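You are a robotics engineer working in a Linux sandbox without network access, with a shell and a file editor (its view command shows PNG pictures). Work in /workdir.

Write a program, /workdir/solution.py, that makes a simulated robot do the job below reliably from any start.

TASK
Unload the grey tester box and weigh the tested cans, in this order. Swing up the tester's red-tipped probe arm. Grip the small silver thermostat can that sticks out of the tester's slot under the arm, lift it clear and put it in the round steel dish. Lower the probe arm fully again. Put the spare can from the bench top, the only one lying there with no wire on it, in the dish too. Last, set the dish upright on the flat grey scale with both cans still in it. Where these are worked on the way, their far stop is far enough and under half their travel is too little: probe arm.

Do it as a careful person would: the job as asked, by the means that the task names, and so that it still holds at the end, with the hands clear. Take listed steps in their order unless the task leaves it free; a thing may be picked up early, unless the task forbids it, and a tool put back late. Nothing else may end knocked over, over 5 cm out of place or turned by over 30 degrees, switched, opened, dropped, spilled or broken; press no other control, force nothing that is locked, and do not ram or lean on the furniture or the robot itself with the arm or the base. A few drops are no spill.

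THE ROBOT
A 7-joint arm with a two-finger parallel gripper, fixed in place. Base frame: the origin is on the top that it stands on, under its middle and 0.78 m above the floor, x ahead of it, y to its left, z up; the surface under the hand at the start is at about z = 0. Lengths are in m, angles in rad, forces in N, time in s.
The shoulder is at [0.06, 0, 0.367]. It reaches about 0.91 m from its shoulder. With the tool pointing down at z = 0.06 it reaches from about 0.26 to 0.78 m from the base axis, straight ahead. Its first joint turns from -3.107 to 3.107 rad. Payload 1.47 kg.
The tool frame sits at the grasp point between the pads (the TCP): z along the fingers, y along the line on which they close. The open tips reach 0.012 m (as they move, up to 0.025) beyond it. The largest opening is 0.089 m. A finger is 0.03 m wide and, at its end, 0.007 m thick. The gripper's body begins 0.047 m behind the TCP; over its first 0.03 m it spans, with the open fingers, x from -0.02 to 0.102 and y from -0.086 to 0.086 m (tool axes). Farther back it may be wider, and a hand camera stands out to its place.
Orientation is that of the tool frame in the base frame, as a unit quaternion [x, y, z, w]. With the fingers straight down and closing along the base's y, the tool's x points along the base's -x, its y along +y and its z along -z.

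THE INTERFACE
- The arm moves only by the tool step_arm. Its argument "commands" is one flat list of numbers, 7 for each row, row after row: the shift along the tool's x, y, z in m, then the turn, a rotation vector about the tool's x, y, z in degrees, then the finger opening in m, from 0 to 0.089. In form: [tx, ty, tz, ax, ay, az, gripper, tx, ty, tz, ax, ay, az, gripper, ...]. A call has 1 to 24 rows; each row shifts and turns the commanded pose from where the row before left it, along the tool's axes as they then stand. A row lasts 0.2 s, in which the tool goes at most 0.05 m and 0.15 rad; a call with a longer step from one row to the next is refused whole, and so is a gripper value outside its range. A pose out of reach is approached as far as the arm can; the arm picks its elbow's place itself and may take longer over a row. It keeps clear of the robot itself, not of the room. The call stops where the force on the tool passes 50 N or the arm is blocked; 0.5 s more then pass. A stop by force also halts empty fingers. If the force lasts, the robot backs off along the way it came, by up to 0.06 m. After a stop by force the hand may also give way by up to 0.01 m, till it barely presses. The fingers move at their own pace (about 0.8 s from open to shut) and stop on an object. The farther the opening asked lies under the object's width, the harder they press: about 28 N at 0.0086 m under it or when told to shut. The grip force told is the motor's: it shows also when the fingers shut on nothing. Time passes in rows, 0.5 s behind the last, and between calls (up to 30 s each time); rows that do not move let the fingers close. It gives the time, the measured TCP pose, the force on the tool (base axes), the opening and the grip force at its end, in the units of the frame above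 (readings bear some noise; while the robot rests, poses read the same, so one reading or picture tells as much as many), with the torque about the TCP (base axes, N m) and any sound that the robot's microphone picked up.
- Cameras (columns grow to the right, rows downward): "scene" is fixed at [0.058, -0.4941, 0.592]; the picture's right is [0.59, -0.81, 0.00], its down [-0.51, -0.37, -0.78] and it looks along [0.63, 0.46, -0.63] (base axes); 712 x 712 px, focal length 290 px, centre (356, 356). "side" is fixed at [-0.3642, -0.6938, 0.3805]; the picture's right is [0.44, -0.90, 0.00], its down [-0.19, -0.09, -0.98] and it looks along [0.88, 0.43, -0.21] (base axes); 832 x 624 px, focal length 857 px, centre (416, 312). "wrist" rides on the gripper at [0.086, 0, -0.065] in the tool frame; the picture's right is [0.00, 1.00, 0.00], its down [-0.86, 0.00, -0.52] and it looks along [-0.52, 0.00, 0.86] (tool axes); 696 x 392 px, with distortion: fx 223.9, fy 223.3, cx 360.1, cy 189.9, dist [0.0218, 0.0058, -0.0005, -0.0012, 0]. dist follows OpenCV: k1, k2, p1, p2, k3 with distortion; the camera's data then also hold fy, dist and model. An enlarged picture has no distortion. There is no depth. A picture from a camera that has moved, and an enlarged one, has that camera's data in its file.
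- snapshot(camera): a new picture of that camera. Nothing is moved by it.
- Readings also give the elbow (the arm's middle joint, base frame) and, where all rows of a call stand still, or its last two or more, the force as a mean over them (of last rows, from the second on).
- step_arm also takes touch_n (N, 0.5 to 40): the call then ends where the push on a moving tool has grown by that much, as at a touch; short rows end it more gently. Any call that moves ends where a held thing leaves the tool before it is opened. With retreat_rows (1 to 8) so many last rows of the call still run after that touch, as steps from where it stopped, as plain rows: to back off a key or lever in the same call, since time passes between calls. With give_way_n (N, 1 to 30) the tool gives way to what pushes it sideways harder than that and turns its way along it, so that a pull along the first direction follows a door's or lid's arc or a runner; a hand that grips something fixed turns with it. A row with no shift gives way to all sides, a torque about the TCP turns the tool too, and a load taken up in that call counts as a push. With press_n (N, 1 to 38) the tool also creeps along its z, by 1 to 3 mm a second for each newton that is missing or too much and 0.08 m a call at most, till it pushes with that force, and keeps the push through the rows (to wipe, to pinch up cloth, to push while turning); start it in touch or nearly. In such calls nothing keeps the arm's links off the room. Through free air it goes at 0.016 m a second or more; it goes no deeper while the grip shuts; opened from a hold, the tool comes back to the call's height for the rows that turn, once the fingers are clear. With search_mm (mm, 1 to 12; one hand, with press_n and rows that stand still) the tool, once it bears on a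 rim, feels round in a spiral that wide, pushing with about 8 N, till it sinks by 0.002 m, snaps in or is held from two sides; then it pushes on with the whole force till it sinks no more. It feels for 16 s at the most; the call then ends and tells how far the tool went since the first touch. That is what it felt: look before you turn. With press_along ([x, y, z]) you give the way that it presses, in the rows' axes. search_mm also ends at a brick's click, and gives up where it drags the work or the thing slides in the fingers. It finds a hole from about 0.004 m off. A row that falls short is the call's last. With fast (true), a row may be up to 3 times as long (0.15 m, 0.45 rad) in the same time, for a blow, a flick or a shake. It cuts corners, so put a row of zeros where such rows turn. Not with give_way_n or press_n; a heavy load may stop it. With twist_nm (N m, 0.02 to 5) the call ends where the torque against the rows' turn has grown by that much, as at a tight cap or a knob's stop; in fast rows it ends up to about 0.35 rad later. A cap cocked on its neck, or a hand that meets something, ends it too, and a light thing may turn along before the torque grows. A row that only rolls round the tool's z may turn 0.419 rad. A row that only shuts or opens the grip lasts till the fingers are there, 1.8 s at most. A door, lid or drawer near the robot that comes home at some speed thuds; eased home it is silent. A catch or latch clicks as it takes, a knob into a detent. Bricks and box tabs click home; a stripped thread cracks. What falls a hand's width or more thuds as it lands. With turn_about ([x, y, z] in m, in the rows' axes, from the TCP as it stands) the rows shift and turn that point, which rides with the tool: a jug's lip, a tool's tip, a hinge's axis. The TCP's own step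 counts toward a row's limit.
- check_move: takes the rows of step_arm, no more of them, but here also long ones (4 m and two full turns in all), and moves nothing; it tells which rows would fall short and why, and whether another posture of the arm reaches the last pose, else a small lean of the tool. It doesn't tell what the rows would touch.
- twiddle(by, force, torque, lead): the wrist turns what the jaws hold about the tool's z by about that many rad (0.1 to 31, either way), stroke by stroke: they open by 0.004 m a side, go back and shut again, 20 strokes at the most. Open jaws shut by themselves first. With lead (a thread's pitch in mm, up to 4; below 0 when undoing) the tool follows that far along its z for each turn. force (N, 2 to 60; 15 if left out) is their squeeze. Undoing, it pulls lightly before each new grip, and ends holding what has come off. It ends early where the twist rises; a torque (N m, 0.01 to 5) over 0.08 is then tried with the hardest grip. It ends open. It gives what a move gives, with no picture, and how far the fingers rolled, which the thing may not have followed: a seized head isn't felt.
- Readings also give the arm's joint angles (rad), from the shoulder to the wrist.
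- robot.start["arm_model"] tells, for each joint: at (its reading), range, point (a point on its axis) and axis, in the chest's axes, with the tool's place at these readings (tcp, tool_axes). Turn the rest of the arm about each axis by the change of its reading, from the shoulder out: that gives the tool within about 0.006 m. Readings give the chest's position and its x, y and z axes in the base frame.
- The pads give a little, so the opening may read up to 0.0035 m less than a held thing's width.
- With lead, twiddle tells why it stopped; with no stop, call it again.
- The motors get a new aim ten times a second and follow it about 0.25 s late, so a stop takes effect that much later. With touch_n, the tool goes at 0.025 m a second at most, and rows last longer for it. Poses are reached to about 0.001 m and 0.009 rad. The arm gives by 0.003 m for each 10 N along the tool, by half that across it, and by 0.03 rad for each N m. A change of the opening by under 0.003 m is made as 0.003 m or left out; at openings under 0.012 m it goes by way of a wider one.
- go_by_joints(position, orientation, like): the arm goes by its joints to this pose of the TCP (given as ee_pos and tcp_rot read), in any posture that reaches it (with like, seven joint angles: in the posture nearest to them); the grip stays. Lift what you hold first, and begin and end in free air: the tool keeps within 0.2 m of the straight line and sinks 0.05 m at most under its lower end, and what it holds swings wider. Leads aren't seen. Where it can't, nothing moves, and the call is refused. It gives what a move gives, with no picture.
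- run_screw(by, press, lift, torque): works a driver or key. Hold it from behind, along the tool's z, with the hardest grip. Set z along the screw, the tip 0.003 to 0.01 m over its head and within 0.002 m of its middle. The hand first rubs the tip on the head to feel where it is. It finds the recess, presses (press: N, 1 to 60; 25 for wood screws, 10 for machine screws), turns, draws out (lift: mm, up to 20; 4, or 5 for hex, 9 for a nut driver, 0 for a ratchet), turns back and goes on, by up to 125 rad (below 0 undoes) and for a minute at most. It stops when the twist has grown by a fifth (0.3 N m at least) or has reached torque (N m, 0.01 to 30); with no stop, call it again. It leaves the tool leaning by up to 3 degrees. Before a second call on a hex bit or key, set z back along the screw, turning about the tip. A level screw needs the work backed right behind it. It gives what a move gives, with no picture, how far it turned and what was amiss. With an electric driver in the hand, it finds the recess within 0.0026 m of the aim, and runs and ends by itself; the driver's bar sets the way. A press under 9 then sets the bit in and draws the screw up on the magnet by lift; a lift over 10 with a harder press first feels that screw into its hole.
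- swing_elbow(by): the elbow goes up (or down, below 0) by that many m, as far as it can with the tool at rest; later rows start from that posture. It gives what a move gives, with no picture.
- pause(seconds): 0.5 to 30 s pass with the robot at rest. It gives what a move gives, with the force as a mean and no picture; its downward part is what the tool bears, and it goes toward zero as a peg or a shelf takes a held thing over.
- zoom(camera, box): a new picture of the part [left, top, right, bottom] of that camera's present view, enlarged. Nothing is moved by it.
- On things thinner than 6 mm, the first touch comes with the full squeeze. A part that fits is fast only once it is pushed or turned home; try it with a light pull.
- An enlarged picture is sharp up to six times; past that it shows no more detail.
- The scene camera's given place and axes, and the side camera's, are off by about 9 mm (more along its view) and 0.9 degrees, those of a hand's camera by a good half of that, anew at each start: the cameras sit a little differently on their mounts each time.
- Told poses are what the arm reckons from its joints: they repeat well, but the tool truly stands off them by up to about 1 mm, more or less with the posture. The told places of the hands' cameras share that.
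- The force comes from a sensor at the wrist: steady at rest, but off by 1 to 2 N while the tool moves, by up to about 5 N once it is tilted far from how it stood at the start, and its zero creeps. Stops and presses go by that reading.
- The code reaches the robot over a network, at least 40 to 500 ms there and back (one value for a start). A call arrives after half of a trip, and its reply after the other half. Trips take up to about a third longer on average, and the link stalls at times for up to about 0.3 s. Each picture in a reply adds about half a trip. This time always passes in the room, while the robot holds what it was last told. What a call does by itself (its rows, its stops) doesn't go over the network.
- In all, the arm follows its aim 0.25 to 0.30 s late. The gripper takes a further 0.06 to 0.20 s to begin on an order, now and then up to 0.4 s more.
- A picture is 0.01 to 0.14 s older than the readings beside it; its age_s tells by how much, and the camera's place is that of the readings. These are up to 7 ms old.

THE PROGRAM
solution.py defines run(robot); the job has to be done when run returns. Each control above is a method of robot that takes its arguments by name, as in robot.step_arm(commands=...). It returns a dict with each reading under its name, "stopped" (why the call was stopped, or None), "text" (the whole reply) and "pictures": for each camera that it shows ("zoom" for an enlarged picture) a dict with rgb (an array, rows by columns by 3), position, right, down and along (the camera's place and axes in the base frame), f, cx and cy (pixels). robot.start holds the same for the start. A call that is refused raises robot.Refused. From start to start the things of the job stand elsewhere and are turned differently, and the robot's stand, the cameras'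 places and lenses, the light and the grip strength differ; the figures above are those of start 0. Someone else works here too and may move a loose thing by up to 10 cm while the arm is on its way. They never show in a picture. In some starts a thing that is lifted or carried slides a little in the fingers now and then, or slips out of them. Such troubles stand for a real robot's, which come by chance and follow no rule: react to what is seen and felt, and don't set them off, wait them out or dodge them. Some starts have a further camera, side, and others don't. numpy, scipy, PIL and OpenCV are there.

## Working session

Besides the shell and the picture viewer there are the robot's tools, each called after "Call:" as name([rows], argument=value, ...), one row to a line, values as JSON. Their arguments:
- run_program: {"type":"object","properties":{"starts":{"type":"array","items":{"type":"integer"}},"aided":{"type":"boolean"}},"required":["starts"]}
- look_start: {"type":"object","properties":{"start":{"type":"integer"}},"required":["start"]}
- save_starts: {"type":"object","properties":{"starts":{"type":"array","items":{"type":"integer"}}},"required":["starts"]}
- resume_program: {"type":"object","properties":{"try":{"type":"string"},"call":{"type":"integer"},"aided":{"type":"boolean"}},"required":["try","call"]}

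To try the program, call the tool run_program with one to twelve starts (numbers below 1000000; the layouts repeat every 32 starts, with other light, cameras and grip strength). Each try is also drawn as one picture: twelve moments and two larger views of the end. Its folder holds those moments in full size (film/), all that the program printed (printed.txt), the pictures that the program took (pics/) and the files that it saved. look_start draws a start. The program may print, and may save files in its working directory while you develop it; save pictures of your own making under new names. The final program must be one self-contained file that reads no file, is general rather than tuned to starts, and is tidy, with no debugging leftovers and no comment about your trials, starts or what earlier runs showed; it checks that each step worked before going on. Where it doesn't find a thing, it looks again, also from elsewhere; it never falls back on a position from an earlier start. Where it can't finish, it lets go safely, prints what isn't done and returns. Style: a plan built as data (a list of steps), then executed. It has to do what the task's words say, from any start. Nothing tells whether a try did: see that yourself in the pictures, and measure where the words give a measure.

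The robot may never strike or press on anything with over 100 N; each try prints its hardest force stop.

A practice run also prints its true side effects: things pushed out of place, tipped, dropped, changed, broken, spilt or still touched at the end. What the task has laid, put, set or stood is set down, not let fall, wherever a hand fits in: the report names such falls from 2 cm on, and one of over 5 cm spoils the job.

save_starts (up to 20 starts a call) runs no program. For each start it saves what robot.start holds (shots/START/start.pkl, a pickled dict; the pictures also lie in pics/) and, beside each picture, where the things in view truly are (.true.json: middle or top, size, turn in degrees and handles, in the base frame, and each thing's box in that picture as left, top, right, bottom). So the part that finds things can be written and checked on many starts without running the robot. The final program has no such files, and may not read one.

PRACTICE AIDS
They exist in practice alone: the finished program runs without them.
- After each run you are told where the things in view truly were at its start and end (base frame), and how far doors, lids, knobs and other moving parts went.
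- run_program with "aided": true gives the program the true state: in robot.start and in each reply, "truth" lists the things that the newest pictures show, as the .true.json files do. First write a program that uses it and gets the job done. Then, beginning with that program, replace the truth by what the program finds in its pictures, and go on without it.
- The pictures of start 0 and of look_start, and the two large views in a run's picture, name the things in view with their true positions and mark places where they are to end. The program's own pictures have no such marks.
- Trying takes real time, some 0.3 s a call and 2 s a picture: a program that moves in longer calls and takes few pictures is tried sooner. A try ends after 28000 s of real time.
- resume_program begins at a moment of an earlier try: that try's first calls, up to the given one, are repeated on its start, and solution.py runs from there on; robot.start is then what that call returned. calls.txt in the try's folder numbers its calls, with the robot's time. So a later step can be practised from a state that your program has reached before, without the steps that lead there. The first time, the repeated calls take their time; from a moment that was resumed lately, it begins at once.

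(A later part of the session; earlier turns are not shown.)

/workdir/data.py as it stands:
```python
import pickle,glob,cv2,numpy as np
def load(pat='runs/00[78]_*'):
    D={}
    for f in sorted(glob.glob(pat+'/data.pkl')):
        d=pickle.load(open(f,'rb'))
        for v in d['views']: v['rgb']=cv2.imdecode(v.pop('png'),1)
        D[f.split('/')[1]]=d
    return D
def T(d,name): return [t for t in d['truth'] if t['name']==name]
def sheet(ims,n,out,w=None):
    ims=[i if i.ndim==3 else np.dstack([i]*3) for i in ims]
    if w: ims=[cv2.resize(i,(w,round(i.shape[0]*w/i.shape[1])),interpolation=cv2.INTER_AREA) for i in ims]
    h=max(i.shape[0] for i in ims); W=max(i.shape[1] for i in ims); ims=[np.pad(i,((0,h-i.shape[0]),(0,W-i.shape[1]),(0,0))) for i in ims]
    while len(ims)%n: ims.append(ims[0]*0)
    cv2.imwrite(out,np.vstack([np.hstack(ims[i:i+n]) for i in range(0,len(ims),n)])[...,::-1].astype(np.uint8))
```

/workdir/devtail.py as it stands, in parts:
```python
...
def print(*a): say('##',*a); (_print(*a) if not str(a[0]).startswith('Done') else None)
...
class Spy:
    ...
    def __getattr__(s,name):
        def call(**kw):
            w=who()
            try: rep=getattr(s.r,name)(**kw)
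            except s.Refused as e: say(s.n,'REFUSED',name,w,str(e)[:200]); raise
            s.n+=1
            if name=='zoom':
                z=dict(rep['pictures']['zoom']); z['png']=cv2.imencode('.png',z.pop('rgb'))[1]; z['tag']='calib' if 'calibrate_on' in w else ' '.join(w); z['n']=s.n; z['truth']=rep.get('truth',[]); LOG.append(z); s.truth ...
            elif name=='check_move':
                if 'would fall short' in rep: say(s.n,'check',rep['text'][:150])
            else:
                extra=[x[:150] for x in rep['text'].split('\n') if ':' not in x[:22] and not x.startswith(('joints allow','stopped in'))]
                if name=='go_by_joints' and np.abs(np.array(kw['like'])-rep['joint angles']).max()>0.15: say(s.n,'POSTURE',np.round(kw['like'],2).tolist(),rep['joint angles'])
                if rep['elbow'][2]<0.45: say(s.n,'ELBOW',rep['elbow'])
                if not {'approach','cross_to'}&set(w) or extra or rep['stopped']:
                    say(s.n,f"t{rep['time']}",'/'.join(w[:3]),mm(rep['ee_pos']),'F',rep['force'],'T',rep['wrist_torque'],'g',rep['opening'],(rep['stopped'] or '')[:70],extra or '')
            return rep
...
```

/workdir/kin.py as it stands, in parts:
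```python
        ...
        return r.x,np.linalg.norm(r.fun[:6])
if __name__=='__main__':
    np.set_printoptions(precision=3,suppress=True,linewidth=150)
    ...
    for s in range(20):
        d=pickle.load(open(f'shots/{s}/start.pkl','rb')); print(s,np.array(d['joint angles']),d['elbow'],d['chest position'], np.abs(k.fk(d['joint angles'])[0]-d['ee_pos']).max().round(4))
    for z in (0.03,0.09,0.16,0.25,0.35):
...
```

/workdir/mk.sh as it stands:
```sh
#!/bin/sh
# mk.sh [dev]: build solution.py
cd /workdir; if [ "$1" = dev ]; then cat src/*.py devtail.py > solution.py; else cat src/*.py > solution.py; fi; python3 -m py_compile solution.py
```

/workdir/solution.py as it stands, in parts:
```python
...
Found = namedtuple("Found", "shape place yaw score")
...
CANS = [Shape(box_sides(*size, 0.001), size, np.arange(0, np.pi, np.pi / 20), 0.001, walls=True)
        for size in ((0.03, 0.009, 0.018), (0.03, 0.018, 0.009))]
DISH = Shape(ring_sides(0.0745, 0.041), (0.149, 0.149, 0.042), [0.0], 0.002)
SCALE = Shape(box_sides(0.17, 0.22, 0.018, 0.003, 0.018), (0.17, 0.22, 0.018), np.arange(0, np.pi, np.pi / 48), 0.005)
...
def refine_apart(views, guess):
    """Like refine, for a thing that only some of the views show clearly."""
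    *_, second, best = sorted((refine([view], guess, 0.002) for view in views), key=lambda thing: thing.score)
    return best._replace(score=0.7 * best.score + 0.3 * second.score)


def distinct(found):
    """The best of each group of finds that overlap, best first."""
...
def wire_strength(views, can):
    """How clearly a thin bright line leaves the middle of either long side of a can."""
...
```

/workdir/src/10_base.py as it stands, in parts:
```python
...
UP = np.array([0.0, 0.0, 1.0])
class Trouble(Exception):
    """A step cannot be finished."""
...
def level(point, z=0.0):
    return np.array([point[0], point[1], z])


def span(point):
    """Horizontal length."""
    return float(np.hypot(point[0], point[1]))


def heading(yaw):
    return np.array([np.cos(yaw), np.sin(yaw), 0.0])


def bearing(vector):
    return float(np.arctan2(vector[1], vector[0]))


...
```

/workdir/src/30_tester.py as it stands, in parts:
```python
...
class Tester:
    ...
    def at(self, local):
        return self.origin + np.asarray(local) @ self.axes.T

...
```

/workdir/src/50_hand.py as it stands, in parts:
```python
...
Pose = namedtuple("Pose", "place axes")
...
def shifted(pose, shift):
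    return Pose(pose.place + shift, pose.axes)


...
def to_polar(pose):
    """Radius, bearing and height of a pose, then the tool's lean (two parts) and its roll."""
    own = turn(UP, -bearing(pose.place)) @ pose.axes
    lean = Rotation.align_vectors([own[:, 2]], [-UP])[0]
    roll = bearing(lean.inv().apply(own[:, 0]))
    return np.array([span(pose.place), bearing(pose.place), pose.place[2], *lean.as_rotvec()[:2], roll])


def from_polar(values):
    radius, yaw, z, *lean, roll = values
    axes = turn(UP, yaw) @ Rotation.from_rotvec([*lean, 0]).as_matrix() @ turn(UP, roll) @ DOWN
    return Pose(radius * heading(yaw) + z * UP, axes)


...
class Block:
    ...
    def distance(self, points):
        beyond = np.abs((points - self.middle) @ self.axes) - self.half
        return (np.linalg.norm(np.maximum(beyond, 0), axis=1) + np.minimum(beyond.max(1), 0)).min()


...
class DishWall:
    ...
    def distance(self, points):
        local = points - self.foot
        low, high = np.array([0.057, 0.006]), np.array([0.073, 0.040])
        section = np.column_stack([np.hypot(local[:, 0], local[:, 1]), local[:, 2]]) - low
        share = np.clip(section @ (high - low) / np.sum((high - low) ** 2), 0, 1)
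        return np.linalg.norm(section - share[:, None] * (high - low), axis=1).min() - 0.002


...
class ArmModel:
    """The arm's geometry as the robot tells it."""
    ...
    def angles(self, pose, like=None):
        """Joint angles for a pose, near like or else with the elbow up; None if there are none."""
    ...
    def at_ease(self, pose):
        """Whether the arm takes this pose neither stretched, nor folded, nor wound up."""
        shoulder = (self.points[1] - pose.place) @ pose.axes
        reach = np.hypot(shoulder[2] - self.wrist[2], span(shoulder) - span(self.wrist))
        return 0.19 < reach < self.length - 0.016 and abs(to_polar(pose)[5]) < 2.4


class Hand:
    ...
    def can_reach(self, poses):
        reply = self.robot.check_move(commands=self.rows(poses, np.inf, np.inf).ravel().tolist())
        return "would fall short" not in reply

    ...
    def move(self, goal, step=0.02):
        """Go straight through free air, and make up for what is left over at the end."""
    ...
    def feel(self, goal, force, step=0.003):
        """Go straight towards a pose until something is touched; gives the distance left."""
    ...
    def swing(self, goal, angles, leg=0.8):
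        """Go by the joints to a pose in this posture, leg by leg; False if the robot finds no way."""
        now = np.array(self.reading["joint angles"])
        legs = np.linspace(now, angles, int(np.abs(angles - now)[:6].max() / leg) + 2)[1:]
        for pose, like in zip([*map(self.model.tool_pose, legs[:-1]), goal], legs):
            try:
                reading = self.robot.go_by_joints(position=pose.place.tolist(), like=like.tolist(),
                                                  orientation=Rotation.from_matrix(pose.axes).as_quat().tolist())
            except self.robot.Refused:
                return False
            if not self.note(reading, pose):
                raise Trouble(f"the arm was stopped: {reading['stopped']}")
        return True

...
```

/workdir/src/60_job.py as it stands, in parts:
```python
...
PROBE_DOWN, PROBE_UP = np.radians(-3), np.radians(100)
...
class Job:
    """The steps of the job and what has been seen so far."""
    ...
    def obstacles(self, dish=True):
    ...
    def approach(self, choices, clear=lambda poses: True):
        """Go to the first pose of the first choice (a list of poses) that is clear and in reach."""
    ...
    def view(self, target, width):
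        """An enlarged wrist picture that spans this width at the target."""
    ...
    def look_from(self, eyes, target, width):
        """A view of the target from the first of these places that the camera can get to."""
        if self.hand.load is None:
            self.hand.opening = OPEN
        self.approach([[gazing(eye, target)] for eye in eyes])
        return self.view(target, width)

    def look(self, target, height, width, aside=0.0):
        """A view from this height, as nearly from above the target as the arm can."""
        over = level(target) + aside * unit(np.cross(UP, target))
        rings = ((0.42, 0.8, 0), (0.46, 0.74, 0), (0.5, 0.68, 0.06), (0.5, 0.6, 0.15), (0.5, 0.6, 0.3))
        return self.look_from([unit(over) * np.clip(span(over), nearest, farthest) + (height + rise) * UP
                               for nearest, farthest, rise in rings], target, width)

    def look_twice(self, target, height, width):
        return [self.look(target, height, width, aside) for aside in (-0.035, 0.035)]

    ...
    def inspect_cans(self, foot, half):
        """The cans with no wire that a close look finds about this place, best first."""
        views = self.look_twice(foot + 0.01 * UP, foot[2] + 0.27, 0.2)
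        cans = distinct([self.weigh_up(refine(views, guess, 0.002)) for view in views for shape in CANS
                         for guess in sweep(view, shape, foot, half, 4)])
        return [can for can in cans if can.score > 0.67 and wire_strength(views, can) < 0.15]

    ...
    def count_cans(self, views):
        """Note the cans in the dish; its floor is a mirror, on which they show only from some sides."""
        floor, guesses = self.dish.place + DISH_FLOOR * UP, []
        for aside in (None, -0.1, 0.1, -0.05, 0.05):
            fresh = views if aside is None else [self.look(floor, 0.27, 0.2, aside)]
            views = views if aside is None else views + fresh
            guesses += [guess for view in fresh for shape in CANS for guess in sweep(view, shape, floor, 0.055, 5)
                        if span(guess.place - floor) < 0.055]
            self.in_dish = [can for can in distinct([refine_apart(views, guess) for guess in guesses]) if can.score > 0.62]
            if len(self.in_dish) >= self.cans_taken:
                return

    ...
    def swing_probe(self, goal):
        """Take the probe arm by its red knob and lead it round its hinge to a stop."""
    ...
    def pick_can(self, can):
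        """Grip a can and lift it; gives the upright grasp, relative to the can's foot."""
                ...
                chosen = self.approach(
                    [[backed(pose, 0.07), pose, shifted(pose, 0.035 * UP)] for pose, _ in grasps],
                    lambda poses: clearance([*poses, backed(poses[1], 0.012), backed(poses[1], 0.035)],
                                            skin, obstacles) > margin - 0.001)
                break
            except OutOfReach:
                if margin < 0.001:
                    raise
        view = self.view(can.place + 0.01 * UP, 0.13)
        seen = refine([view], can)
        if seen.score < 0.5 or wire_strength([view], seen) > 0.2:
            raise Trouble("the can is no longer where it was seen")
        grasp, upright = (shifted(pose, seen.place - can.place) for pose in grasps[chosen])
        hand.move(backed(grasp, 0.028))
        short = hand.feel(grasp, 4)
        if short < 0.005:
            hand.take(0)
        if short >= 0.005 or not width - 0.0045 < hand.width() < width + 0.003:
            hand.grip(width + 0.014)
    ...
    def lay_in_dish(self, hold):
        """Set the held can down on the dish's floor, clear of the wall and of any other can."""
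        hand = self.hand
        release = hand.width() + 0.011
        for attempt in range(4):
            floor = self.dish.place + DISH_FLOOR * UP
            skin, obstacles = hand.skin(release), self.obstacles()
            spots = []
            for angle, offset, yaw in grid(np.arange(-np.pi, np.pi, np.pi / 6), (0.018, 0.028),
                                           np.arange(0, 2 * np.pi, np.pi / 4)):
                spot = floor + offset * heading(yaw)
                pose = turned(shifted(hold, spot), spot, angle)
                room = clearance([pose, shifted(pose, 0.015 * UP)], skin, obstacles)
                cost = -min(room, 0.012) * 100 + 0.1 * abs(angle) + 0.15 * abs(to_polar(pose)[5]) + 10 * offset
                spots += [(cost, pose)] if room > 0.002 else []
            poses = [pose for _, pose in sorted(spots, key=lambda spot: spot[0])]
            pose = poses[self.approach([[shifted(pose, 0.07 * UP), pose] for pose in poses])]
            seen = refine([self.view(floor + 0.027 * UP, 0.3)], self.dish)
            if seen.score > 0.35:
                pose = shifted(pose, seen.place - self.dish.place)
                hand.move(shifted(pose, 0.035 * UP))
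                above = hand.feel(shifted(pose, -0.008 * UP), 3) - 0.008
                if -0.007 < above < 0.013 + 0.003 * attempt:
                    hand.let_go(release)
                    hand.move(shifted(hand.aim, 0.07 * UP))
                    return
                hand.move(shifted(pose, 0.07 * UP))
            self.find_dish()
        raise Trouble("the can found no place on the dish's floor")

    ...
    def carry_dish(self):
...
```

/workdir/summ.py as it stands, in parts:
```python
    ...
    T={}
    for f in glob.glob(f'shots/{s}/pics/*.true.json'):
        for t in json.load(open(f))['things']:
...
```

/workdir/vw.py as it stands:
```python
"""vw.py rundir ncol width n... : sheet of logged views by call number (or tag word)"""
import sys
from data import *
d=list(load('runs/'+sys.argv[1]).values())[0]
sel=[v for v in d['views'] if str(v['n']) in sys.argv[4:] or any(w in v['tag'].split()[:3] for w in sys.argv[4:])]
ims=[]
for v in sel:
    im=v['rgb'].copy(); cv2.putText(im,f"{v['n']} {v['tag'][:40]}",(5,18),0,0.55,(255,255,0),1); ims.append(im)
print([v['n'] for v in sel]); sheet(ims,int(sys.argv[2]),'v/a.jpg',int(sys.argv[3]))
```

Call:
run_program(starts=[0,5,6,11], aided=true)

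```text
start 0: the program ran to its end; ended at 327 s after 239 calls; force stops 0; side effects: none; picture: runs/013_start0/film.png
truly, at the start (base frame, m): probe arm middle [0.651, -0.375, 0.081], turned to -3.0 degrees (shut -3.0, open 100.0); thermostat can middle [0.651, -0.361, 0.06], turned -45.0 degrees; steel parts dish middle [0.491, -0.428, 0.021], turned -127.0 degrees; thermostat can middle [0.248, -0.127, 0.009], turned -10.0 degrees; counting scale pan top [0.593, -0.588, 0.018], turned -45.0 degrees; red parts bin middle [0.484, 0.144, 0.063], turned -45.0 degrees; thermostat middle [0.394, -0.05, 0.009], turned 54.0 degrees; thermostat middle [0.443, -0.051, 0.009], turned 37.0 degrees; sleeve offcut middle [0.315, 0.159, 0.002], turned -57.0 degrees; lead wire middle [0.282, 0.116, 0.002]; bench lamp middle [0.22, 0.305, 0.228], turned -45.0 degrees; sleeve offcut middle [0.291, 0.199, 0.002], turned -87.0 degrees; lead wire middle [0.232, 0.044, 0.002]; thermostat middle [0.407, -0.111, 0.009], turned 46.0 degrees; thermostat middle [0.352, -0.109, 0.009], turned 52.0 degrees; lead wire middle [0.221, 0.106, 0.002]
truly, at the end (base frame, m): probe arm middle [0.651, -0.375, 0.081], turned to -3.0 degrees (shut -3.0, open 100.0); thermostat can middle [0.58, -0.602, 0.041], turned -47.0 degrees; steel parts dish middle [0.591, -0.589, 0.039], turned -129.0 degrees; thermostat can middle [0.619, -0.588, 0.041], turned -12.0 degrees; counting scale pan top [0.593, -0.588, 0.018], turned -45.0 degrees; counting scale middle [0.58, -0.601, 0.009], turned -45.0 degrees; test key middle [0.682, -0.428, 0.055], slid to -0.0 (shut 0.0, open 0.004); tester power switch middle [0.707, -0.467, 0.058], slid to 0.0 (shut 0.0, open 0.018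); counting scale tare button middle [0.558, -0.701, 0.019], slid to -0.0 (shut 0.0, open 0.002); marker pen middle [0.774, -0.52, 0.009], turned 45.0 degrees; sleeve middle [0.518, -0.218, 0.005], turned -137.0 degrees; sleeve middle [0.514, -0.211, 0.007], turned -8.0 degrees; sleeve middle [0.479, -0.201, 0.019], turned -28.0 degrees; sleeve middle [0.462, -0.198, 0.008], turned -122.0 degrees; sleeve middle [0.448, -0.204, 0.006], turned 59.0 degrees; sleeve middle [0.526, -0.183, 0.005], turned -139.0 degrees
truly, parts that move: probe arm turns from -3 (shut) to 100 (open) degrees: -3 at the start, -3 to 100 on the way, -3 at the end; top left small parts cabinet drawer slides from 0 (shut) to 125 (open) mm: 0 at the start, 0 to 0 on the way, 0 at the end; second left small parts cabinet drawer slides from 0 (shut) to 125 (open) mm: 0 at the start, 0 to 0 on the way, 0 at the end; top second small parts cabinet drawer slides from 0 (shut) to 125 (open) mm: 0 at the start, 0 to 0 on the way, 0 at the end; test key slides from 0 (shut) to 4 (open) mm: -0 at the start, -0 to -0 on the way, -0 at the end; top third small parts cabinet drawer slides from 0 (shut) to 125 (open) mm: 0 at the start, 0 to 0 on the way, 0 at the end; tester power switch slides from 0 (shut) to 18 (open) mm: 0 at the start, 0 to 0 on the way, 0 at the end; second second small parts cabinet drawer slides from 0 (shut) to 125 (open) mm: 0 at the start, 0 to 0 on the way, 0 at the end

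start 5: the program ran to its end; ended at 245 s after 200 calls; force stops 0; side effects: none; picture: runs/013_start5/film.png
truly, at the start (base frame, m): probe arm middle [0.525, 0.195, 0.081], turned to -3.0 degrees (shut -3.0, open 100.0); thermostat can middle [0.506, 0.232, 0.059], turned -162.0 degrees; steel parts dish middle [0.363, -0.014, 0.021], turned 117.0 degrees; thermostat can middle [0.336, 0.114, 0.009], turned 91.0 degrees; counting scale pan top [0.67, -0.051, 0.018], turned 0.0 degrees; test key middle [0.585, 0.18, 0.055], slid to -0.0 (shut 0.0, open 0.004); tester power switch middle [0.63, 0.17, 0.058], slid to 0.0 (shut 0.0, open 0.018); counting scale middle [0.67, -0.069, 0.009], turned 0.0 degrees; sleeve middle [0.281, 0.197, 0.019], turned 17.0 degrees; sleeve middle [0.321, 0.212, 0.005], turned -92.0 degrees; sleeve middle [0.261, 0.173, 0.006], turned 104.0 degrees; sleeve middle [0.313, 0.214, 0.007], turned 37.0 degrees; sleeve middle [0.267, 0.187, 0.008], turned -77.0 degrees; sleeve middle [0.272, 0.218, 0.011], turned 113.0 degrees; counting scale tare button middle [0.725, -0.155, 0.019], slid to -0.0 (shut 0.0, open 0.002); sleeve middle [0.257, 0.204, 0.002], turned -111.0 degrees
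truly, at the end (base frame, m): probe arm middle [0.525, 0.263, 0.132], turned to 100.0 degrees (shut -3.0, open 100.0); thermostat can middle [0.506, 0.232, 0.059], turned -162.0 degrees; steel parts dish middle [0.363, -0.014, 0.021], turned 117.0 degrees; thermostat can middle [0.336, 0.114, 0.009], turned 91.0 degrees; counting scale pan top [0.67, -0.051, 0.018], turned 0.0 degrees; test key middle [0.585, 0.18, 0.055], slid to -0.0 (shut 0.0, open 0.004); tester power switch middle [0.63, 0.17, 0.058], slid to 0.0 (shut 0.0, open 0.018); sleeve middle [0.321, 0.212, 0.005], turned -92.0 degrees; top left small parts cabinet drawer middle [0.434, 0.475, 0.248], slid to 0.0 (shut 0.0, open 0.125); sleeve middle [0.313, 0.214, 0.007], turned 37.0 degrees; second left small parts cabinet drawer middle [0.434, 0.475, 0.175], slid to 0.0 (shut 0.0, open 0.125); sleeve middle [0.301, 0.243, 0.005], turned -94.0 degrees; sleeve middle [0.281, 0.197, 0.019], turned 17.0 degrees; second second small parts cabinet drawer middle [0.532, 0.475, 0.175], slid to 0.0 (shut 0.0, open 0.125); sleeve middle [0.284, 0.243, 0.006], turned -92.0 degrees; sleeve middle [0.277, 0.235, 0.009], turned -29.0 degrees
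truly, parts that move: probe arm turns from -3 (shut) to 100 (open) degrees: -3 at the start, -3 to 100 on the way, 100 at the end; test key slides from 0 (shut) to 4 (open) mm: -0 at the start, -0 to -0 on the way, -0 at the end; tester power switch slides from 0 (shut) to 18 (open) mm: 0 at the start, 0 to 0 on the way, 0 at the end; counting scale tare button slides from 0 (shut) to 2 (open) mm: -0 at the start, -0 to -0 on the way, -0 at the end; top second small parts cabinet drawer slides from 0 (shut) to 125 (open) mm: 0 at the start, 0 to 0 on the way, 0 at the end; top third small parts cabinet drawer slides from 0 (shut) to 125 (open) mm: 0 at the start, 0 to 0 on the way, 0 at the end; top left small parts cabinet drawer slides from 0 (shut) to 125 (open) mm: 0 at the start, 0 to 0 on the way, 0 at the end; second second small parts cabinet drawer slides from 0 (shut) to 125 (open) mm: 0 at the start, 0 to 0 on the way, 0 at the end
put the tester's can in the dish: the can is no longer where it was seen
put the tester's can in the dish: the can is no longer where it was seen
put the tester's can in the dish: the can is no longer where it was seen
put the tester's can in the dish: the can is no longer where it was seen
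put the tester's can in the dish: the can is no longer where it was seen
put the tester's can in the dish: the can is no longer where it was seen
Not done: put the tester's can in the dish; lower the probe arm; put the spare can in the dish; set the dish on the scale

start 6: the program ran to its end; ended at 327 s after 235 calls; force stops 0; side effects: none; picture: runs/013_start6/film.png
truly, at the start (base frame, m): probe arm middle [0.625, 0.195, 0.081], turned to -3.0 degrees (shut -3.0, open 100.0); thermostat can middle [0.615, 0.205, 0.06], turned 0.0 degrees; steel parts dish middle [0.495, -0.051, 0.021], turned -12.0 degrees; thermostat can middle [0.24, 0.046, 0.009], turned -61.0 degrees; counting scale pan top [0.729, 0.003, 0.018], turned 0.0 degrees; thermostat middle [0.259, 0.135, 0.009], turned 92.0 degrees; thermostat middle [0.226, 0.173, 0.009], turned 97.0 degrees; lead wire middle [0.025, 0.129, 0.002]; lead wire middle [-0.007, 0.159, 0.002]; lead wire middle [0.033, 0.195, 0.002]; thermostat middle [0.266, 0.209, 0.009], turned 91.0 degrees; thermostat middle [0.214, 0.243, 0.009], turned 99.0 degrees; sleeve middle [0.361, 0.173, 0.006], turned 104.0 degrees; sleeve middle [0.339, 0.197, 0.002], turned 62.0 degrees; thermostat middle [0.249, 0.277, 0.009], turned 82.0 degrees; lead wire middle [-0.019, 0.232, 0.002]
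truly, at the end (base frame, m): probe arm middle [0.625, 0.195, 0.081], turned to -3.0 degrees (shut -3.0, open 100.0); thermostat can middle [0.729, 0.017, 0.041], turned -1.0 degrees; steel parts dish middle [0.728, -0.001, 0.039], turned -13.0 degrees; thermostat can middle [0.727, -0.02, 0.041], turned -93.0 degrees; counting scale pan top [0.729, 0.003, 0.018], turned 0.0 degrees; counting scale middle [0.729, -0.015, 0.009], turned 0.0 degrees; test key middle [0.685, 0.18, 0.055], slid to -0.0 (shut 0.0, open 0.004); tester power switch middle [0.73, 0.17, 0.058], slid to 0.0 (shut 0.0, open 0.018); counting scale tare button middle [0.784, -0.101, 0.019], slid to -0.0 (shut 0.0, open 0.002); marker pen middle [0.809, 0.18, 0.009], turned 90.0 degrees; sleeve middle [0.421, 0.212, 0.005], turned -92.0 degrees; sleeve middle [0.413, 0.214, 0.007], turned 37.0 degrees; insulating tape middle [0.799, 0.31, 0.01], turned 0.0 degrees; sleeve middle [0.381, 0.197, 0.019], turned 17.0 degrees; sleeve middle [0.367, 0.187, 0.008], turned -77.0 degrees; sleeve middle [0.361, 0.173, 0.006], turned 104.0 degrees
truly, parts that move: probe arm turns from -3 (shut) to 100 (open) degrees: -3 at the start, -3 to 100 on the way, -3 at the end; test key slides from 0 (shut) to 4 (open) mm: -0 at the start, -0 to -0 on the way, -0 at the end; tester power switch slides from 0 (shut) to 18 (open) mm: 0 at the start, 0 to 0 on the way, 0 at the end; top second small parts cabinet drawer slides from 0 (shut) to 125 (open) mm: 0 at the start, 0 to 0 on the way, 0 at the end; top left small parts cabinet drawer slides from 0 (shut) to 125 (open) mm: 0 at the start, 0 to 0 on the way, 0 at the end; top third small parts cabinet drawer slides from 0 (shut) to 125 (open) mm: 0 at the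 start, 0 to 0 on the way, 0 at the end; second second small parts cabinet drawer slides from 0 (shut) to 125 (open) mm: 0 at the start, 0 to 0 on the way, 0 at the end; second left small parts cabinet drawer slides from 0 (shut) to 125 (open) mm: 0 at the start, 0 to 0 on the way, 0 at the end

start 11: the program ran to its end; ended at 567 s after 327 calls; force stops 0; side effects: none; picture: runs/013_start11/film.png
truly, at the start (base frame, m): probe arm middle [0.525, 0.245, 0.081], turned to -3.0 degrees (shut -3.0, open 100.0); thermostat can middle [0.515, 0.255, 0.06], turned 0.0 degrees; steel parts dish middle [0.302, -0.034, 0.021], turned -167.0 degrees; thermostat can middle [0.535, 0.13, 0.009], turned -25.0 degrees; counting scale pan top [0.67, 0.093, 0.018], turned 0.0 degrees; test key middle [0.585, 0.23, 0.055], slid to -0.0 (shut 0.0, open 0.004); counting scale middle [0.67, 0.075, 0.009], turned 0.0 degrees; tester power switch middle [0.63, 0.22, 0.058], slid to 0.0 (shut 0.0, open 0.018); counting scale tare button middle [0.725, -0.011, 0.019], slid to -0.0 (shut 0.0, open 0.002); sleeve middle [0.321, 0.262, 0.005], turned -92.0 degrees; sleeve middle [0.281, 0.247, 0.019], turned 17.0 degrees; sleeve middle [0.313, 0.264, 0.007], turned 37.0 degrees; sleeve middle [0.261, 0.223, 0.006], turned 104.0 degrees; sleeve middle [0.267, 0.237, 0.008], turned -77.0 degrees; sleeve middle [0.272, 0.268, 0.011], turned 113.0 degrees
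truly, at the end (base frame, m): probe arm middle [0.525, 0.245, 0.081], turned to -3.0 degrees (shut -3.0, open 100.0); thermostat can middle [0.314, -0.047, 0.023], turned -90.0 degrees; steel parts dish middle [0.302, -0.034, 0.021], turned -167.0 degrees; thermostat can middle [0.536, 0.134, 0.009], turned -24.0 degrees; counting scale pan top [0.67, 0.093, 0.018], turned 0.0 degrees; test key middle [0.585, 0.23, 0.055], slid to -0.0 (shut 0.0, open 0.004); tester power switch middle [0.63, 0.22, 0.058], slid to 0.0 (shut 0.0, open 0.018); counting scale middle [0.67, 0.075, 0.009], turned 0.0 degrees; counting scale tare button middle [0.725, -0.011, 0.019], slid to -0.0 (shut 0.0, open 0.002); sleeve middle [0.321, 0.262, 0.005], turned -92.0 degrees; marker pen middle [0.75, 0.27, 0.009], turned 90.0 degrees; sleeve middle [0.313, 0.264, 0.007], turned 37.0 degrees; sleeve middle [0.281, 0.247, 0.019], turned 17.0 degrees; sleeve middle [0.301, 0.293, 0.005], turned -94.0 degrees; sleeve middle [0.267, 0.237, 0.008], turned -77.0 degrees; sleeve middle [0.261, 0.223, 0.006], turned 104.0 degrees
truly, parts that move: probe arm turns from -3 (shut) to 100 (open) degrees: -3 at the start, -3 to 100 on the way, -3 at the end; test key slides from 0 (shut) to 4 (open) mm: -0 at the start, -0 to -0 on the way, -0 at the end; tester power switch slides from 0 (shut) to 18 (open) mm: 0 at the start, 0 to 0 on the way, 0 at the end; counting scale tare button slides from 0 (shut) to 2 (open) mm: -0 at the start, -0 to -0 on the way, -0 at the end; top second small parts cabinet drawer slides from 0 (shut) to 125 (open) mm: 0 at the start, 0 to 0 on the way, 0 at the end; top third small parts cabinet drawer slides from 0 (shut) to 125 (open) mm: 0 at the start, 0 to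 0 on the way, 0 at the end; top left small parts cabinet drawer slides from 0 (shut) to 125 (open) mm: 0 at the start, 0 to 0 on the way, 0 at the end; top right small parts cabinet drawer slides from 0 (shut) to 125 (open) mm: 0 at the start, 0 to 0 on the way, 0 at the end
put the spare can in the dish: no clear pose is in reach
put the spare can in the dish: no clear pose is in reach
put the spare can in the dish: no clear pose is in reach
put the spare can in the dish: no clear pose is in reach
put the spare can in the dish: no clear pose is in reach
put the spare can in the dish: no clear pose is in reach
Not done: put the spare can in the dish; set the dish on the scale
```

```bash
cd /workdir; sed -n '/Done: swing up/,/## put/p' runs/013_start5/log.txt | cut -c1-200; echo; sed -n '/Done: lower/,/## Not/p' runs/013_start11/log.txt | head -32| cut -c1-220; python3 vw.py 013_start5 2 696 inspect_cans_x $(grep -m1 inspect_cans runs/013_start5/log.txt | awk '{print $2, $2+5, $2+6, $2+7,$2+8}')
```

```text
## Done: swing up the probe arm
  > 71 count_cans []
  > 71 inspect_dish (True,'[362.0,-12.1,0.0] 0 h0.042 s0.84','true [0.363,-0.014,0.021] 117.0 tilt 0 err 2.1')
  > 79 inspect_cans (['[505.1,232.8,50.5] 18 h0.018 s0.76','[524.1,202.0,50.5] 90 h0.009 s0.67'],'true [0.506,0.232,0.059] -162.0 tilt 0 err 1.2')
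  > approach pick_can 54 lean/roll [-2.0,-15.0,-8.0] q [0.5,0.2,0.0,2.5,-0.2,0.2,0.4]
  > last look pick_can [1.1,0.0,0.0] 0.76
## put the tester's can in the dish: the can is no longer where it was seen

## Done: lower the probe arm
  > 139 count_cans ['[315.8,-46.1,14.0] 90 h0.018 s0.85','[324.6,-44.8,14.0] 90 h0.018 s0.63']
  > 139 inspect_dish (True,'[303.5,-33.2,0.0] 0 h0.042 s0.78','true [0.302,-0.034,0.021] -167.0 tilt 0 err 1.7')
  > 147 inspect_cans (['[535.9,130.5,0.0] 155 h0.018 s1.14'],'true [0.535,0.13,0.009] -25.0 tilt 0 err 1.1')
  > approach pick_can 0 lean/roll [0.0,0.0,-38.0] q [0.3,0.5,0.0,2.1,0.0,0.5,0.7]
  > last look pick_can [0.0,-0.5,0.0] 1.07
153 t277.0 move/pick_can/put_can [535.9,130.1,55.2] F [-0.2,0.2,-0.4] T [-0.04,-0.04,-0.01] g 0.0232  
154 t280.0 feel/pick_can/put_can [536.4,130.2,26.8] F [-0.3,0.3,-0.3] T [-0.04,-0.04,-0.02] g 0.0232  
155 t281.6 grip/take/pick_can [536.3,130.1,26.8] F [-0.2,0.3,-0.1] T [-0.04,-0.04,-0.02] g 0.0089  
156 t282.7 take/pick_can/put_can [536.3,130.1,26.8] F [-0.2,0.3,-0.3] T [-0.05,-0.04,-0.01] g 0.0089  
157 t284.9 pick_can/put_can/add_spare [535.9,129.6,61.5] F [-0.3,0.1,-0.6] T [-0.02,-0.05,-0.01] g 0.0089  
158 t286.3 move/pick_can/put_can [535.2,129.7,91.9] F [-0.5,-0.2,-1.1] T [0.03,-0.06,-0.01] g 0.0089  
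## put the spare can in the dish: no clear pose is in reach
159 t291.7 feel/stand_clear [536.3,129.9,26.8] F [-0.1,0.3,0.0] T [-0.03,-0.04,-0.02] g 0.0089 stopped in row 15: the force on the tool changed by as much as was ask 
160 t293.0 feel/stand_clear [535.8,129.7,26.8] F [0.1,-0.1,-0.1] T [-0.01,0.02,0.0] g 0.0089 stopped in row 1: the force on the tool changed by as much as was aske 
161 t294.6 grip/let_go/stand_clear [535.9,129.9,26.7] F [0.1,0.1,-0.6] T [-0.01,0.02,-0.01] g 0.0213  
162 t296.3 stand_clear [535.2,129.1,106.3] F [-0.8,0.1,-0.5] T [-0.02,-0.12,0.01] g 0.0208  
  > 172 count_cans ['[315.8,-46.3,14.0] 90 h0.018 s0.87','[324.7,-44.7,14.0] 90 h0.018 s0.63']
  > 172 inspect_dish (True,'[302.1,-32.7,0.0] 0 h0.042 s0.80','true [0.302,-0.034,0.021] -167.0 tilt 0 err 1.3')
  > 180 inspect_cans (['[536.1,131.1,0.0] 155 h0.018 s1.09'],'true [0.535,0.131,0.009] -25.0 tilt 0 err 1.1')
  > approach pick_can 0 lean/roll [0.0,0.0,-38.0] q [0.2,0.5,0.0,2.1,-0.0,0.5,0.7]
  > last look pick_can [-0.4,-0.1,0.0] 1.02
186 t332.1 move/pick_can/put_can [535.8,131.0,54.3] F [-0.4,-0.3,0.0] T [0.04,-0.06,-0.01] g 0.0227  
187 t335.0 feel/pick_can/put_can [536.0,131.2,27.0] F [-0.7,0.1,-0.2] T [-0.02,-0.11,0.0] g 0.0227  
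188 t336.6 grip/take/pick_can [535.8,131.1,26.9] F [-0.7,0.0,-0.3] T [0.0,-0.11,-0.01] g 0.0089  
189 t337.8 take/pick_can/put_can [535.8,131.1,26.9] F [-0.7,0.1,-0.3] T [-0.02,-0.12,0.0] g 0.0089  
190 t339.9 pick_can/put_can/add_spare [535.7,130.7,61.3] F [-0.2,0.0,-0.8] T [-0.01,-0.04,-0.01] g 0.0089  
191 t341.2 move/pick_can/put_can [535.3,130.8,91.4] F [-0.3,0.2,-0.5] T [-0.04,-0.03,-0.01] g 0.0089  
## put the spare can in the dish: no clear pose is in reach
192 t346.5 feel/stand_clear [535.8,130.8,26.8] F [0.2,0.1,0.4] T [0.01,0.01,-0.01] g 0.0089 stopped in row 15: the force on the tool changed by as much as was ask 
193 t347.9 feel/stand_clear [535.5,130.9,26.8] F [-0.2,0.3,0.1] T [-0.02,-0.04,0.01] g 0.0089 stopped in row 1: the force on the tool changed by as much as was aske 
194 t349.2 grip/let_go/stand_clear [535.4,130.9,26.7] F [-0.2,0.2,-0.3] T [-0.03,-0.02,0.01] g 0.0213  
[79, 84]
```

View /workdir/v/a.jpg

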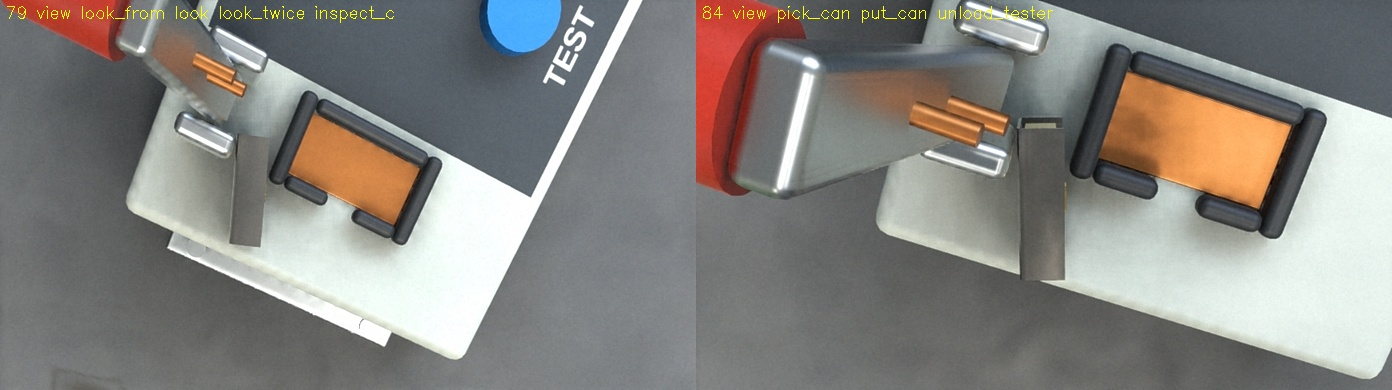

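```bash
cd /workdir && python3 - <<'E'
s=open('src/60_job.py').read()
s=s.replace("if seen.score < 0.5 or wire_strength([view], seen) > 0.2:","if seen.score < 0.5:")
s=s.replace('''        view = self.view(can.place + 0.01 * UP, 0.13)
        seen = refine([view], can)
''','''        seen = refine([self.view(can.place + 0.01 * UP, 0.13)], can)
''')
s=s.replace("if can.score > 0.67 and wire_strength(views, can) < 0.15]","if can.score > 0.67 and (foot[2] > 0 or wire_strength(views, can) < 0.15)]")
s=s.replace('''            self.in_dish = [can for can in distinct([refine_apart(views, guess) for guess in guesses]) if can.score > 0.62]
''','''            self.in_dish = []
            for can in distinct([refine_apart(views, guess) for guess in guesses]):
                mirrored = any(span(can.place - other.place) < 0.018 for other in self.in_dish)
                if can.score > (0.75 if mirrored else 0.62):
                    self.in_dish.append(can)
''')
open('src/60_job.py','w').write(s)
s=open('src/50_hand.py').read()
s=s.replace("return 0.19 < reach","return 0.15 < reach")
open('src/50_hand.py','w').write(s)
E
cat > mock.py <<'E'
"""kinematics-only test of the planning: mock.py layouts|random n seed"""
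import glob,pickle,json,sys,time
exec(''.join(open(f).read() for f in sorted(glob.glob('src/*.py'))))
def layout(s):
    T={}
    for f in glob.glob(f'shots/{s}/pics/*.true.json')+glob.glob(f'shots/{s}/*.true.json'):
        d=json.load(open(f))
        for t in (d if isinstance(d,list) else d.get('things',d.get('truth'))): T[(t['name'],tuple(t.get('centre',t.get('top',[]))))]=t
    g=lambda n:[t for t in T.values() if t['name']==n]
    pa=g('probe arm')[0]; te=Tester(*pa['pivot'][:2],bearing(-np.array(pa['axis'])))
    cans=sorted(g('thermostat can'),key=lambda t:-t['centre'][2]); pan=g('counting scale pan')[0]
    c=[Found(CANS[0],level(t['centre'],z),np.radians(t['yaw']),1) for t,z in zip(cans,(0.0505,0))]
    return te,c,level(g('steel parts dish')[0]['centre']),np.array(pan['top']),np.radians(pan['yaw'])
class Mock:
    class Refused(Exception): pass
    def __init__(s,st):
        s.start=dict(st); s.m=ArmModel(st); s.p=from_polar([.55,0,.53,0,-.22,0]); s.q=s.m.angles(s.p); s.o=.089; s.w=0; s.start.update(s.rep()); s.top=0; s.job=None
    def rep(s): return {'ee_pos':s.p.place,'tcp_rot':Rotation.from_matrix(s.p.axes).as_quat(),'opening':max(s.o,s.w),'stopped':None,'joint angles':s.q,'force':[0,0,0],'wrist_torque':[0,0,0]}
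    def walk(s,c):
        p,A=s.p
        for r in np.reshape(c,(-1,7)):
            p=p+A@r[:3]; A=A@Rotation.from_rotvec(np.radians(r[3:6])).as_matrix(); yield Pose(p,A),r[6]
    def check_move(s,commands):
        q=s.q
        for p,_ in s.walk(commands):
            q=s.m.angles(p,q)
            if q is None: return {'would fall short':1}
        return {}
    def step_arm(s,commands,**k):
        s.p,s.o=list(s.walk(commands))[-1]; q=s.m.angles(s.p,s.q)
        if q is None: raise Trouble('MOCK unreachable')
        s.q=q; s.note()
        if k.get('touch_n')==3: s.p=shifted(s.p,(0.008*UP)*(s.rep()['ee_pos'] is not None)); r=s.rep(); r['stopped']='touch'; return r
        return s.rep()
    def note(s):
        if s.job and s.job.hand.load is not None: s.top=max(s.top,(s.p.place+s.job.hand.load@s.p.axes.T)[:,2].min())
    def go_by_joints(s,position,orientation,like):
        s.p=Pose(np.array(position),Rotation.from_quat(orientation).as_matrix()); s.q=np.array(like); s.note(); return s.rep()
refine=lambda v,g,*a:g._replace(score=1)
Job.view=lambda *a:None
def see(j): j.look_from([j.tester.at((a,b,z)) for z in (.33,.41) for a,b in ((-0.16,-0.06),(0.14,-0.08),(-.1,-.17),(.08,-.17))],j.tester.at((0,-.03,.11)),.3)
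Job.see_probe=see
def trial(name,st,te,cans,dish,pan,syaw,steps):
    r=Mock(st); j=Job(r); r.job=j; j.tester=te; j.pan=pan; j.dish=Found(DISH,dish,0,1); j.scale=Found(SCALE,level(pan)-0.018*heading(syaw+np.pi/2),syaw,1); out=[]
    def can(c):
        j.look_twice(dish,.3,.4); j.look(dish,.27,.2,.1); j.look_twice(c.place,c.place[2]+.27,.2); r.w=c.shape.size[1]; hold=j.pick_can(c); g=np.degrees(np.linalg.norm(to_polar(hold)[3:5]))
        L=j.hand.load; old=j.hand.let_go
        def lg(o):
            P=r.p.place+L@r.p.axes.T; u=np.linalg.svd(P[:,:2]-P[:,:2].mean(0))[2][0]; j.in_dish.append(c._replace(place=level(P.mean(0),.014),yaw=bearing(u))); old(o)
        j.hand.let_go=lg; j.lay_in_dish(hold); j.hand.let_go=old; return f'{g:.0f}'
    def probe(a): r.w=.018; j.swing_probe(a)
    def carry(): j.look_twice(pan,.38,.65); j.look_twice(dish,.3,.4); r.w=.006; j.carry_dish(); j.look_twice(pan,.3,.4)
    for n,f in (('up',lambda:probe(PROBE_UP)),('can1',lambda:can(cans[0])),('down',lambda:probe(PROBE_DOWN)),('can2',lambda:can(cans[1])),('dish',carry)):
        if n not in steps: j.probe=PROBE_UP if n=='up' else PROBE_DOWN if n=='down' else j.probe; continue
        t=time.process_time(); r.top=0
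        try: x=f(); out.append(f"{n}{'('+x+')' if x else ''}{' z%.0f'%(r.top*1000) if r.top else ''} {time.process_time()-t:.0f}s")
        except Trouble as e:
            import traceback
            out.append(f"{n} FAIL[{[f.name for f in traceback.extract_tb(e.__traceback__)][2:4]}{'' if 'clear' in str(e) else e}]"); j.hand.load=None; r.p=from_polar([.55,0,.53,0,-.22,0]); r.q=r.m.angles(r.p); j.hand.reading=r.rep(); j.hand.aim=r.p
    print(name,f'te{span(te.origin):.2f} d{np.round(dish[:2],2).tolist()} c{np.round(cans[1].place[:2],2).tolist()}{np.degrees(cans[1].yaw)%180:.0f} p{span(pan):.2f} |',' | '.join(out),flush=True)
if __name__=='__main__':
    if sys.argv[1]=='layouts':
        for s in map(int,sys.argv[2:]): trial(s,pickle.load(open(f'shots/{s}/start.pkl','rb')),*layout(s),('up','can1','down','can2','dish'))
    else:
        for i in range(int(sys.argv[2]),int(sys.argv[3])):
            g=np.random.default_rng(i); s=i%20; te,c,dish,pan,sy=layout(s); st=pickle.load(open(f'shots/{s}/start.pkl','rb')); j=Job(Mock(st)); j.tester=te
            j.scale=Found(SCALE,level(pan)-0.018*heading(sy+np.pi/2),sy,1)
            def room(p,z): return min(b.distance(level(p,z)[None]) for b in j.obstacles(False))
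            while True:
                d=dish+g.uniform(.04,.1)*heading(g.uniform(0,7)); p=c[1].place+g.uniform(.04,.1)*heading(g.uniform(0,7))
                if room(d,.01)>.085 and room(d,.08)>.1 and room(p,.01)>.035 and room(p,.08)>.04 and span(d-p)>.11 and span(d)>.27 and span(p)>.22: break
            c[1]=Found(CANS[g.integers(2)],p,g.uniform(0,3.14),1); trial(f'{i}/{s}',st,te,c,d,pan,sy,('can1','can2','dish'))
E
export OMP_NUM_THREADS=1 OPENBLAS_NUM_THREADS=1; (timeout 550 python3 mock.py layouts 0 1 2 3 4 5 6 7 8 9 > /tmp/m1 2>&1 &  timeout 550 python3 mock.py layouts 10 11 12 13 14 15 16 17 18 19 > /tmp/m2 2>&1; wait); cat /tmp/m1 /tmp/m2
```

```text
0 te0.77 d[0.49, -0.43] c[0.25, -0.13]170 p0.84 | up 0s | can1(30) z111 2s | down 0s | can2(0) z87 2s | dish z50 3s
1 te0.69 d[0.34, 0.02] c[0.46, -0.08]93 p0.74 | up 1s | can1(30) z111 3s | down 1s | can2(0) z84 2s | dish z50 3s
2 te0.67 d[0.34, -0.43] c[0.18, -0.16]162 p0.72 | up 1s | can1(30) z111 3s | down 1s | can2(15) z84 2s | dish z50 4s
3 te0.60 d[0.36, 0.03] c[0.2, 0.09]161 p0.71 | up 1s | can1(30) z111 3s | down 0s | can2(15) z84 2s | dish z50 4s
4 te0.83 d[0.6, -0.01] c[0.37, -0.03]155 p0.85 | up 1s | can1(30) z111 2s | down 1s | can2(0) z84 2s | dish z50 4s
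5 te0.58 d[0.36, -0.01] c[0.34, 0.11]91 p0.67 | up 0s | can1(15) z150 3s | down 1s | can2(0) z84 2s | dish z50 4s
6 te0.67 d[0.5, -0.05] c[0.24, 0.05]119 p0.73 | up 0s | can1(30) z111 3s | down 0s | can2(0) z84 2s | dish z50 3s
7 te0.63 d[0.56, -0.0] c[0.31, -0.06]39 p0.76 | up 0s | can1(30) z111 2s | down 1s | can2(0) z84 2s | dish z50 3s
8 te0.83 d[0.6, -0.04] c[0.7, 0.14]48 p0.88 | up 0s | can1(30) z111 2s | down 0s | can2(15) z84 2s | dish z50 3s
9 te0.65 d[0.47, -0.02] c[0.27, 0.01]101 p0.72 | up 0s | can1(30) z111 3s | down 1s | can2(15) z84 2s | dish z50 3s
10 te0.65 d[0.55, -0.03] c[0.38, 0.11]65 p0.76 | up 0s | can1(30) z111 2s | down 1s | can2(0) z84 2s | dish z50 4s
11 te0.60 d[0.3, -0.03] c[0.54, 0.13]155 p0.68 | up 0s | can1(30) z111 3s | down 0s | can2(0) z92 2s | dish z50 4s
12 te0.69 d[0.54, 0.03] c[0.35, -0.07]24 p0.77 | up 1s | can1(30) z111 3s | down 1s | can2(0) z84 2s | dish z50 4s
13 te0.58 d[0.49, -0.07] c[0.23, 0.09]54 p0.71 | up 0s | can1(30) z111 3s | down 0s | can2(15) z84 2s | dish z50 4s
14 te0.58 d[0.43, -0.06] c[0.27, -0.09]114 p0.67 | up 0s | can1(30) z111 3s | down 0s | can2(0) z84 2s | dish z50 4s
15 te0.65 d[0.5, 0.1] c[0.34, -0.05]41 p0.72 | up 1s | can1(30) z111 3s | down 1s | can2(0) z84 2s | dish z50 4s
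16 te0.65 d[0.47, 0.04] c[0.41, -0.08]89 p0.66 | up 1s | can1(30) z111 3s | down 1s | can2(0) z84 2s | dish z50 4s
17 te0.65 d[0.45, -0.01] c[0.28, 0.08]33 p0.67 | up 1s | can1(30) z111 3s | down 1s | can2(0) z84 2s | dish z50 4s
18 te0.63 d[0.5, 0.04] c[0.51, -0.14]58 p0.72 | up 1s | can1(30) z111 3s | down 0s | can2(0) z84 2s | dish z50 4s
19 te0.58 d[0.44, -0.02] c[0.42, 0.08]174 p0.67 | up 0s | can1(30) z111 3s | down 0s | can2(15) z84 2s | dish z50 4s
```

```bash
cd /workdir && python3 - <<'E'
s=open('src/60_job.py').read()
s=s.replace("self.approach([[shifted(pose, 0.07 * UP), pose] for pose in poses])","self.approach([[shifted(pose, 0.047 * UP), pose] for pose in poses])")
s=s.replace('''                hand.move(shifted(pose, 0.035 * UP))
                above = hand.feel(shifted(pose, -0.008 * UP), 3) - 0.008
''','''                hand.move(shifted(pose, 0.04 * UP))
                above = hand.feel(shifted(pose, -0.008 * UP), 3) - 0.008
''')
open('src/60_job.py','w').write(s)
E
export OMP_NUM_THREADS=1 OPENBLAS_NUM_THREADS=1; (timeout 570 python3 mock.py random 0 45 > /tmp/m1 2>&1 &  timeout 570 python3 mock.py random 45 90 > /tmp/m2 2>&1; wait); cat /tmp/m1 /tmp/m2 | wc -l;  cat /tmp/m1 /tmp/m2 | grep -v "dish z50 .s$"; cat /tmp/m1 /tmp/m2 | grep FAIL | grep "dish z50 .s$"
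```

```text
90
```

```bash
cd /workdir && ./mk.sh dev
```

```text
(no output)
```

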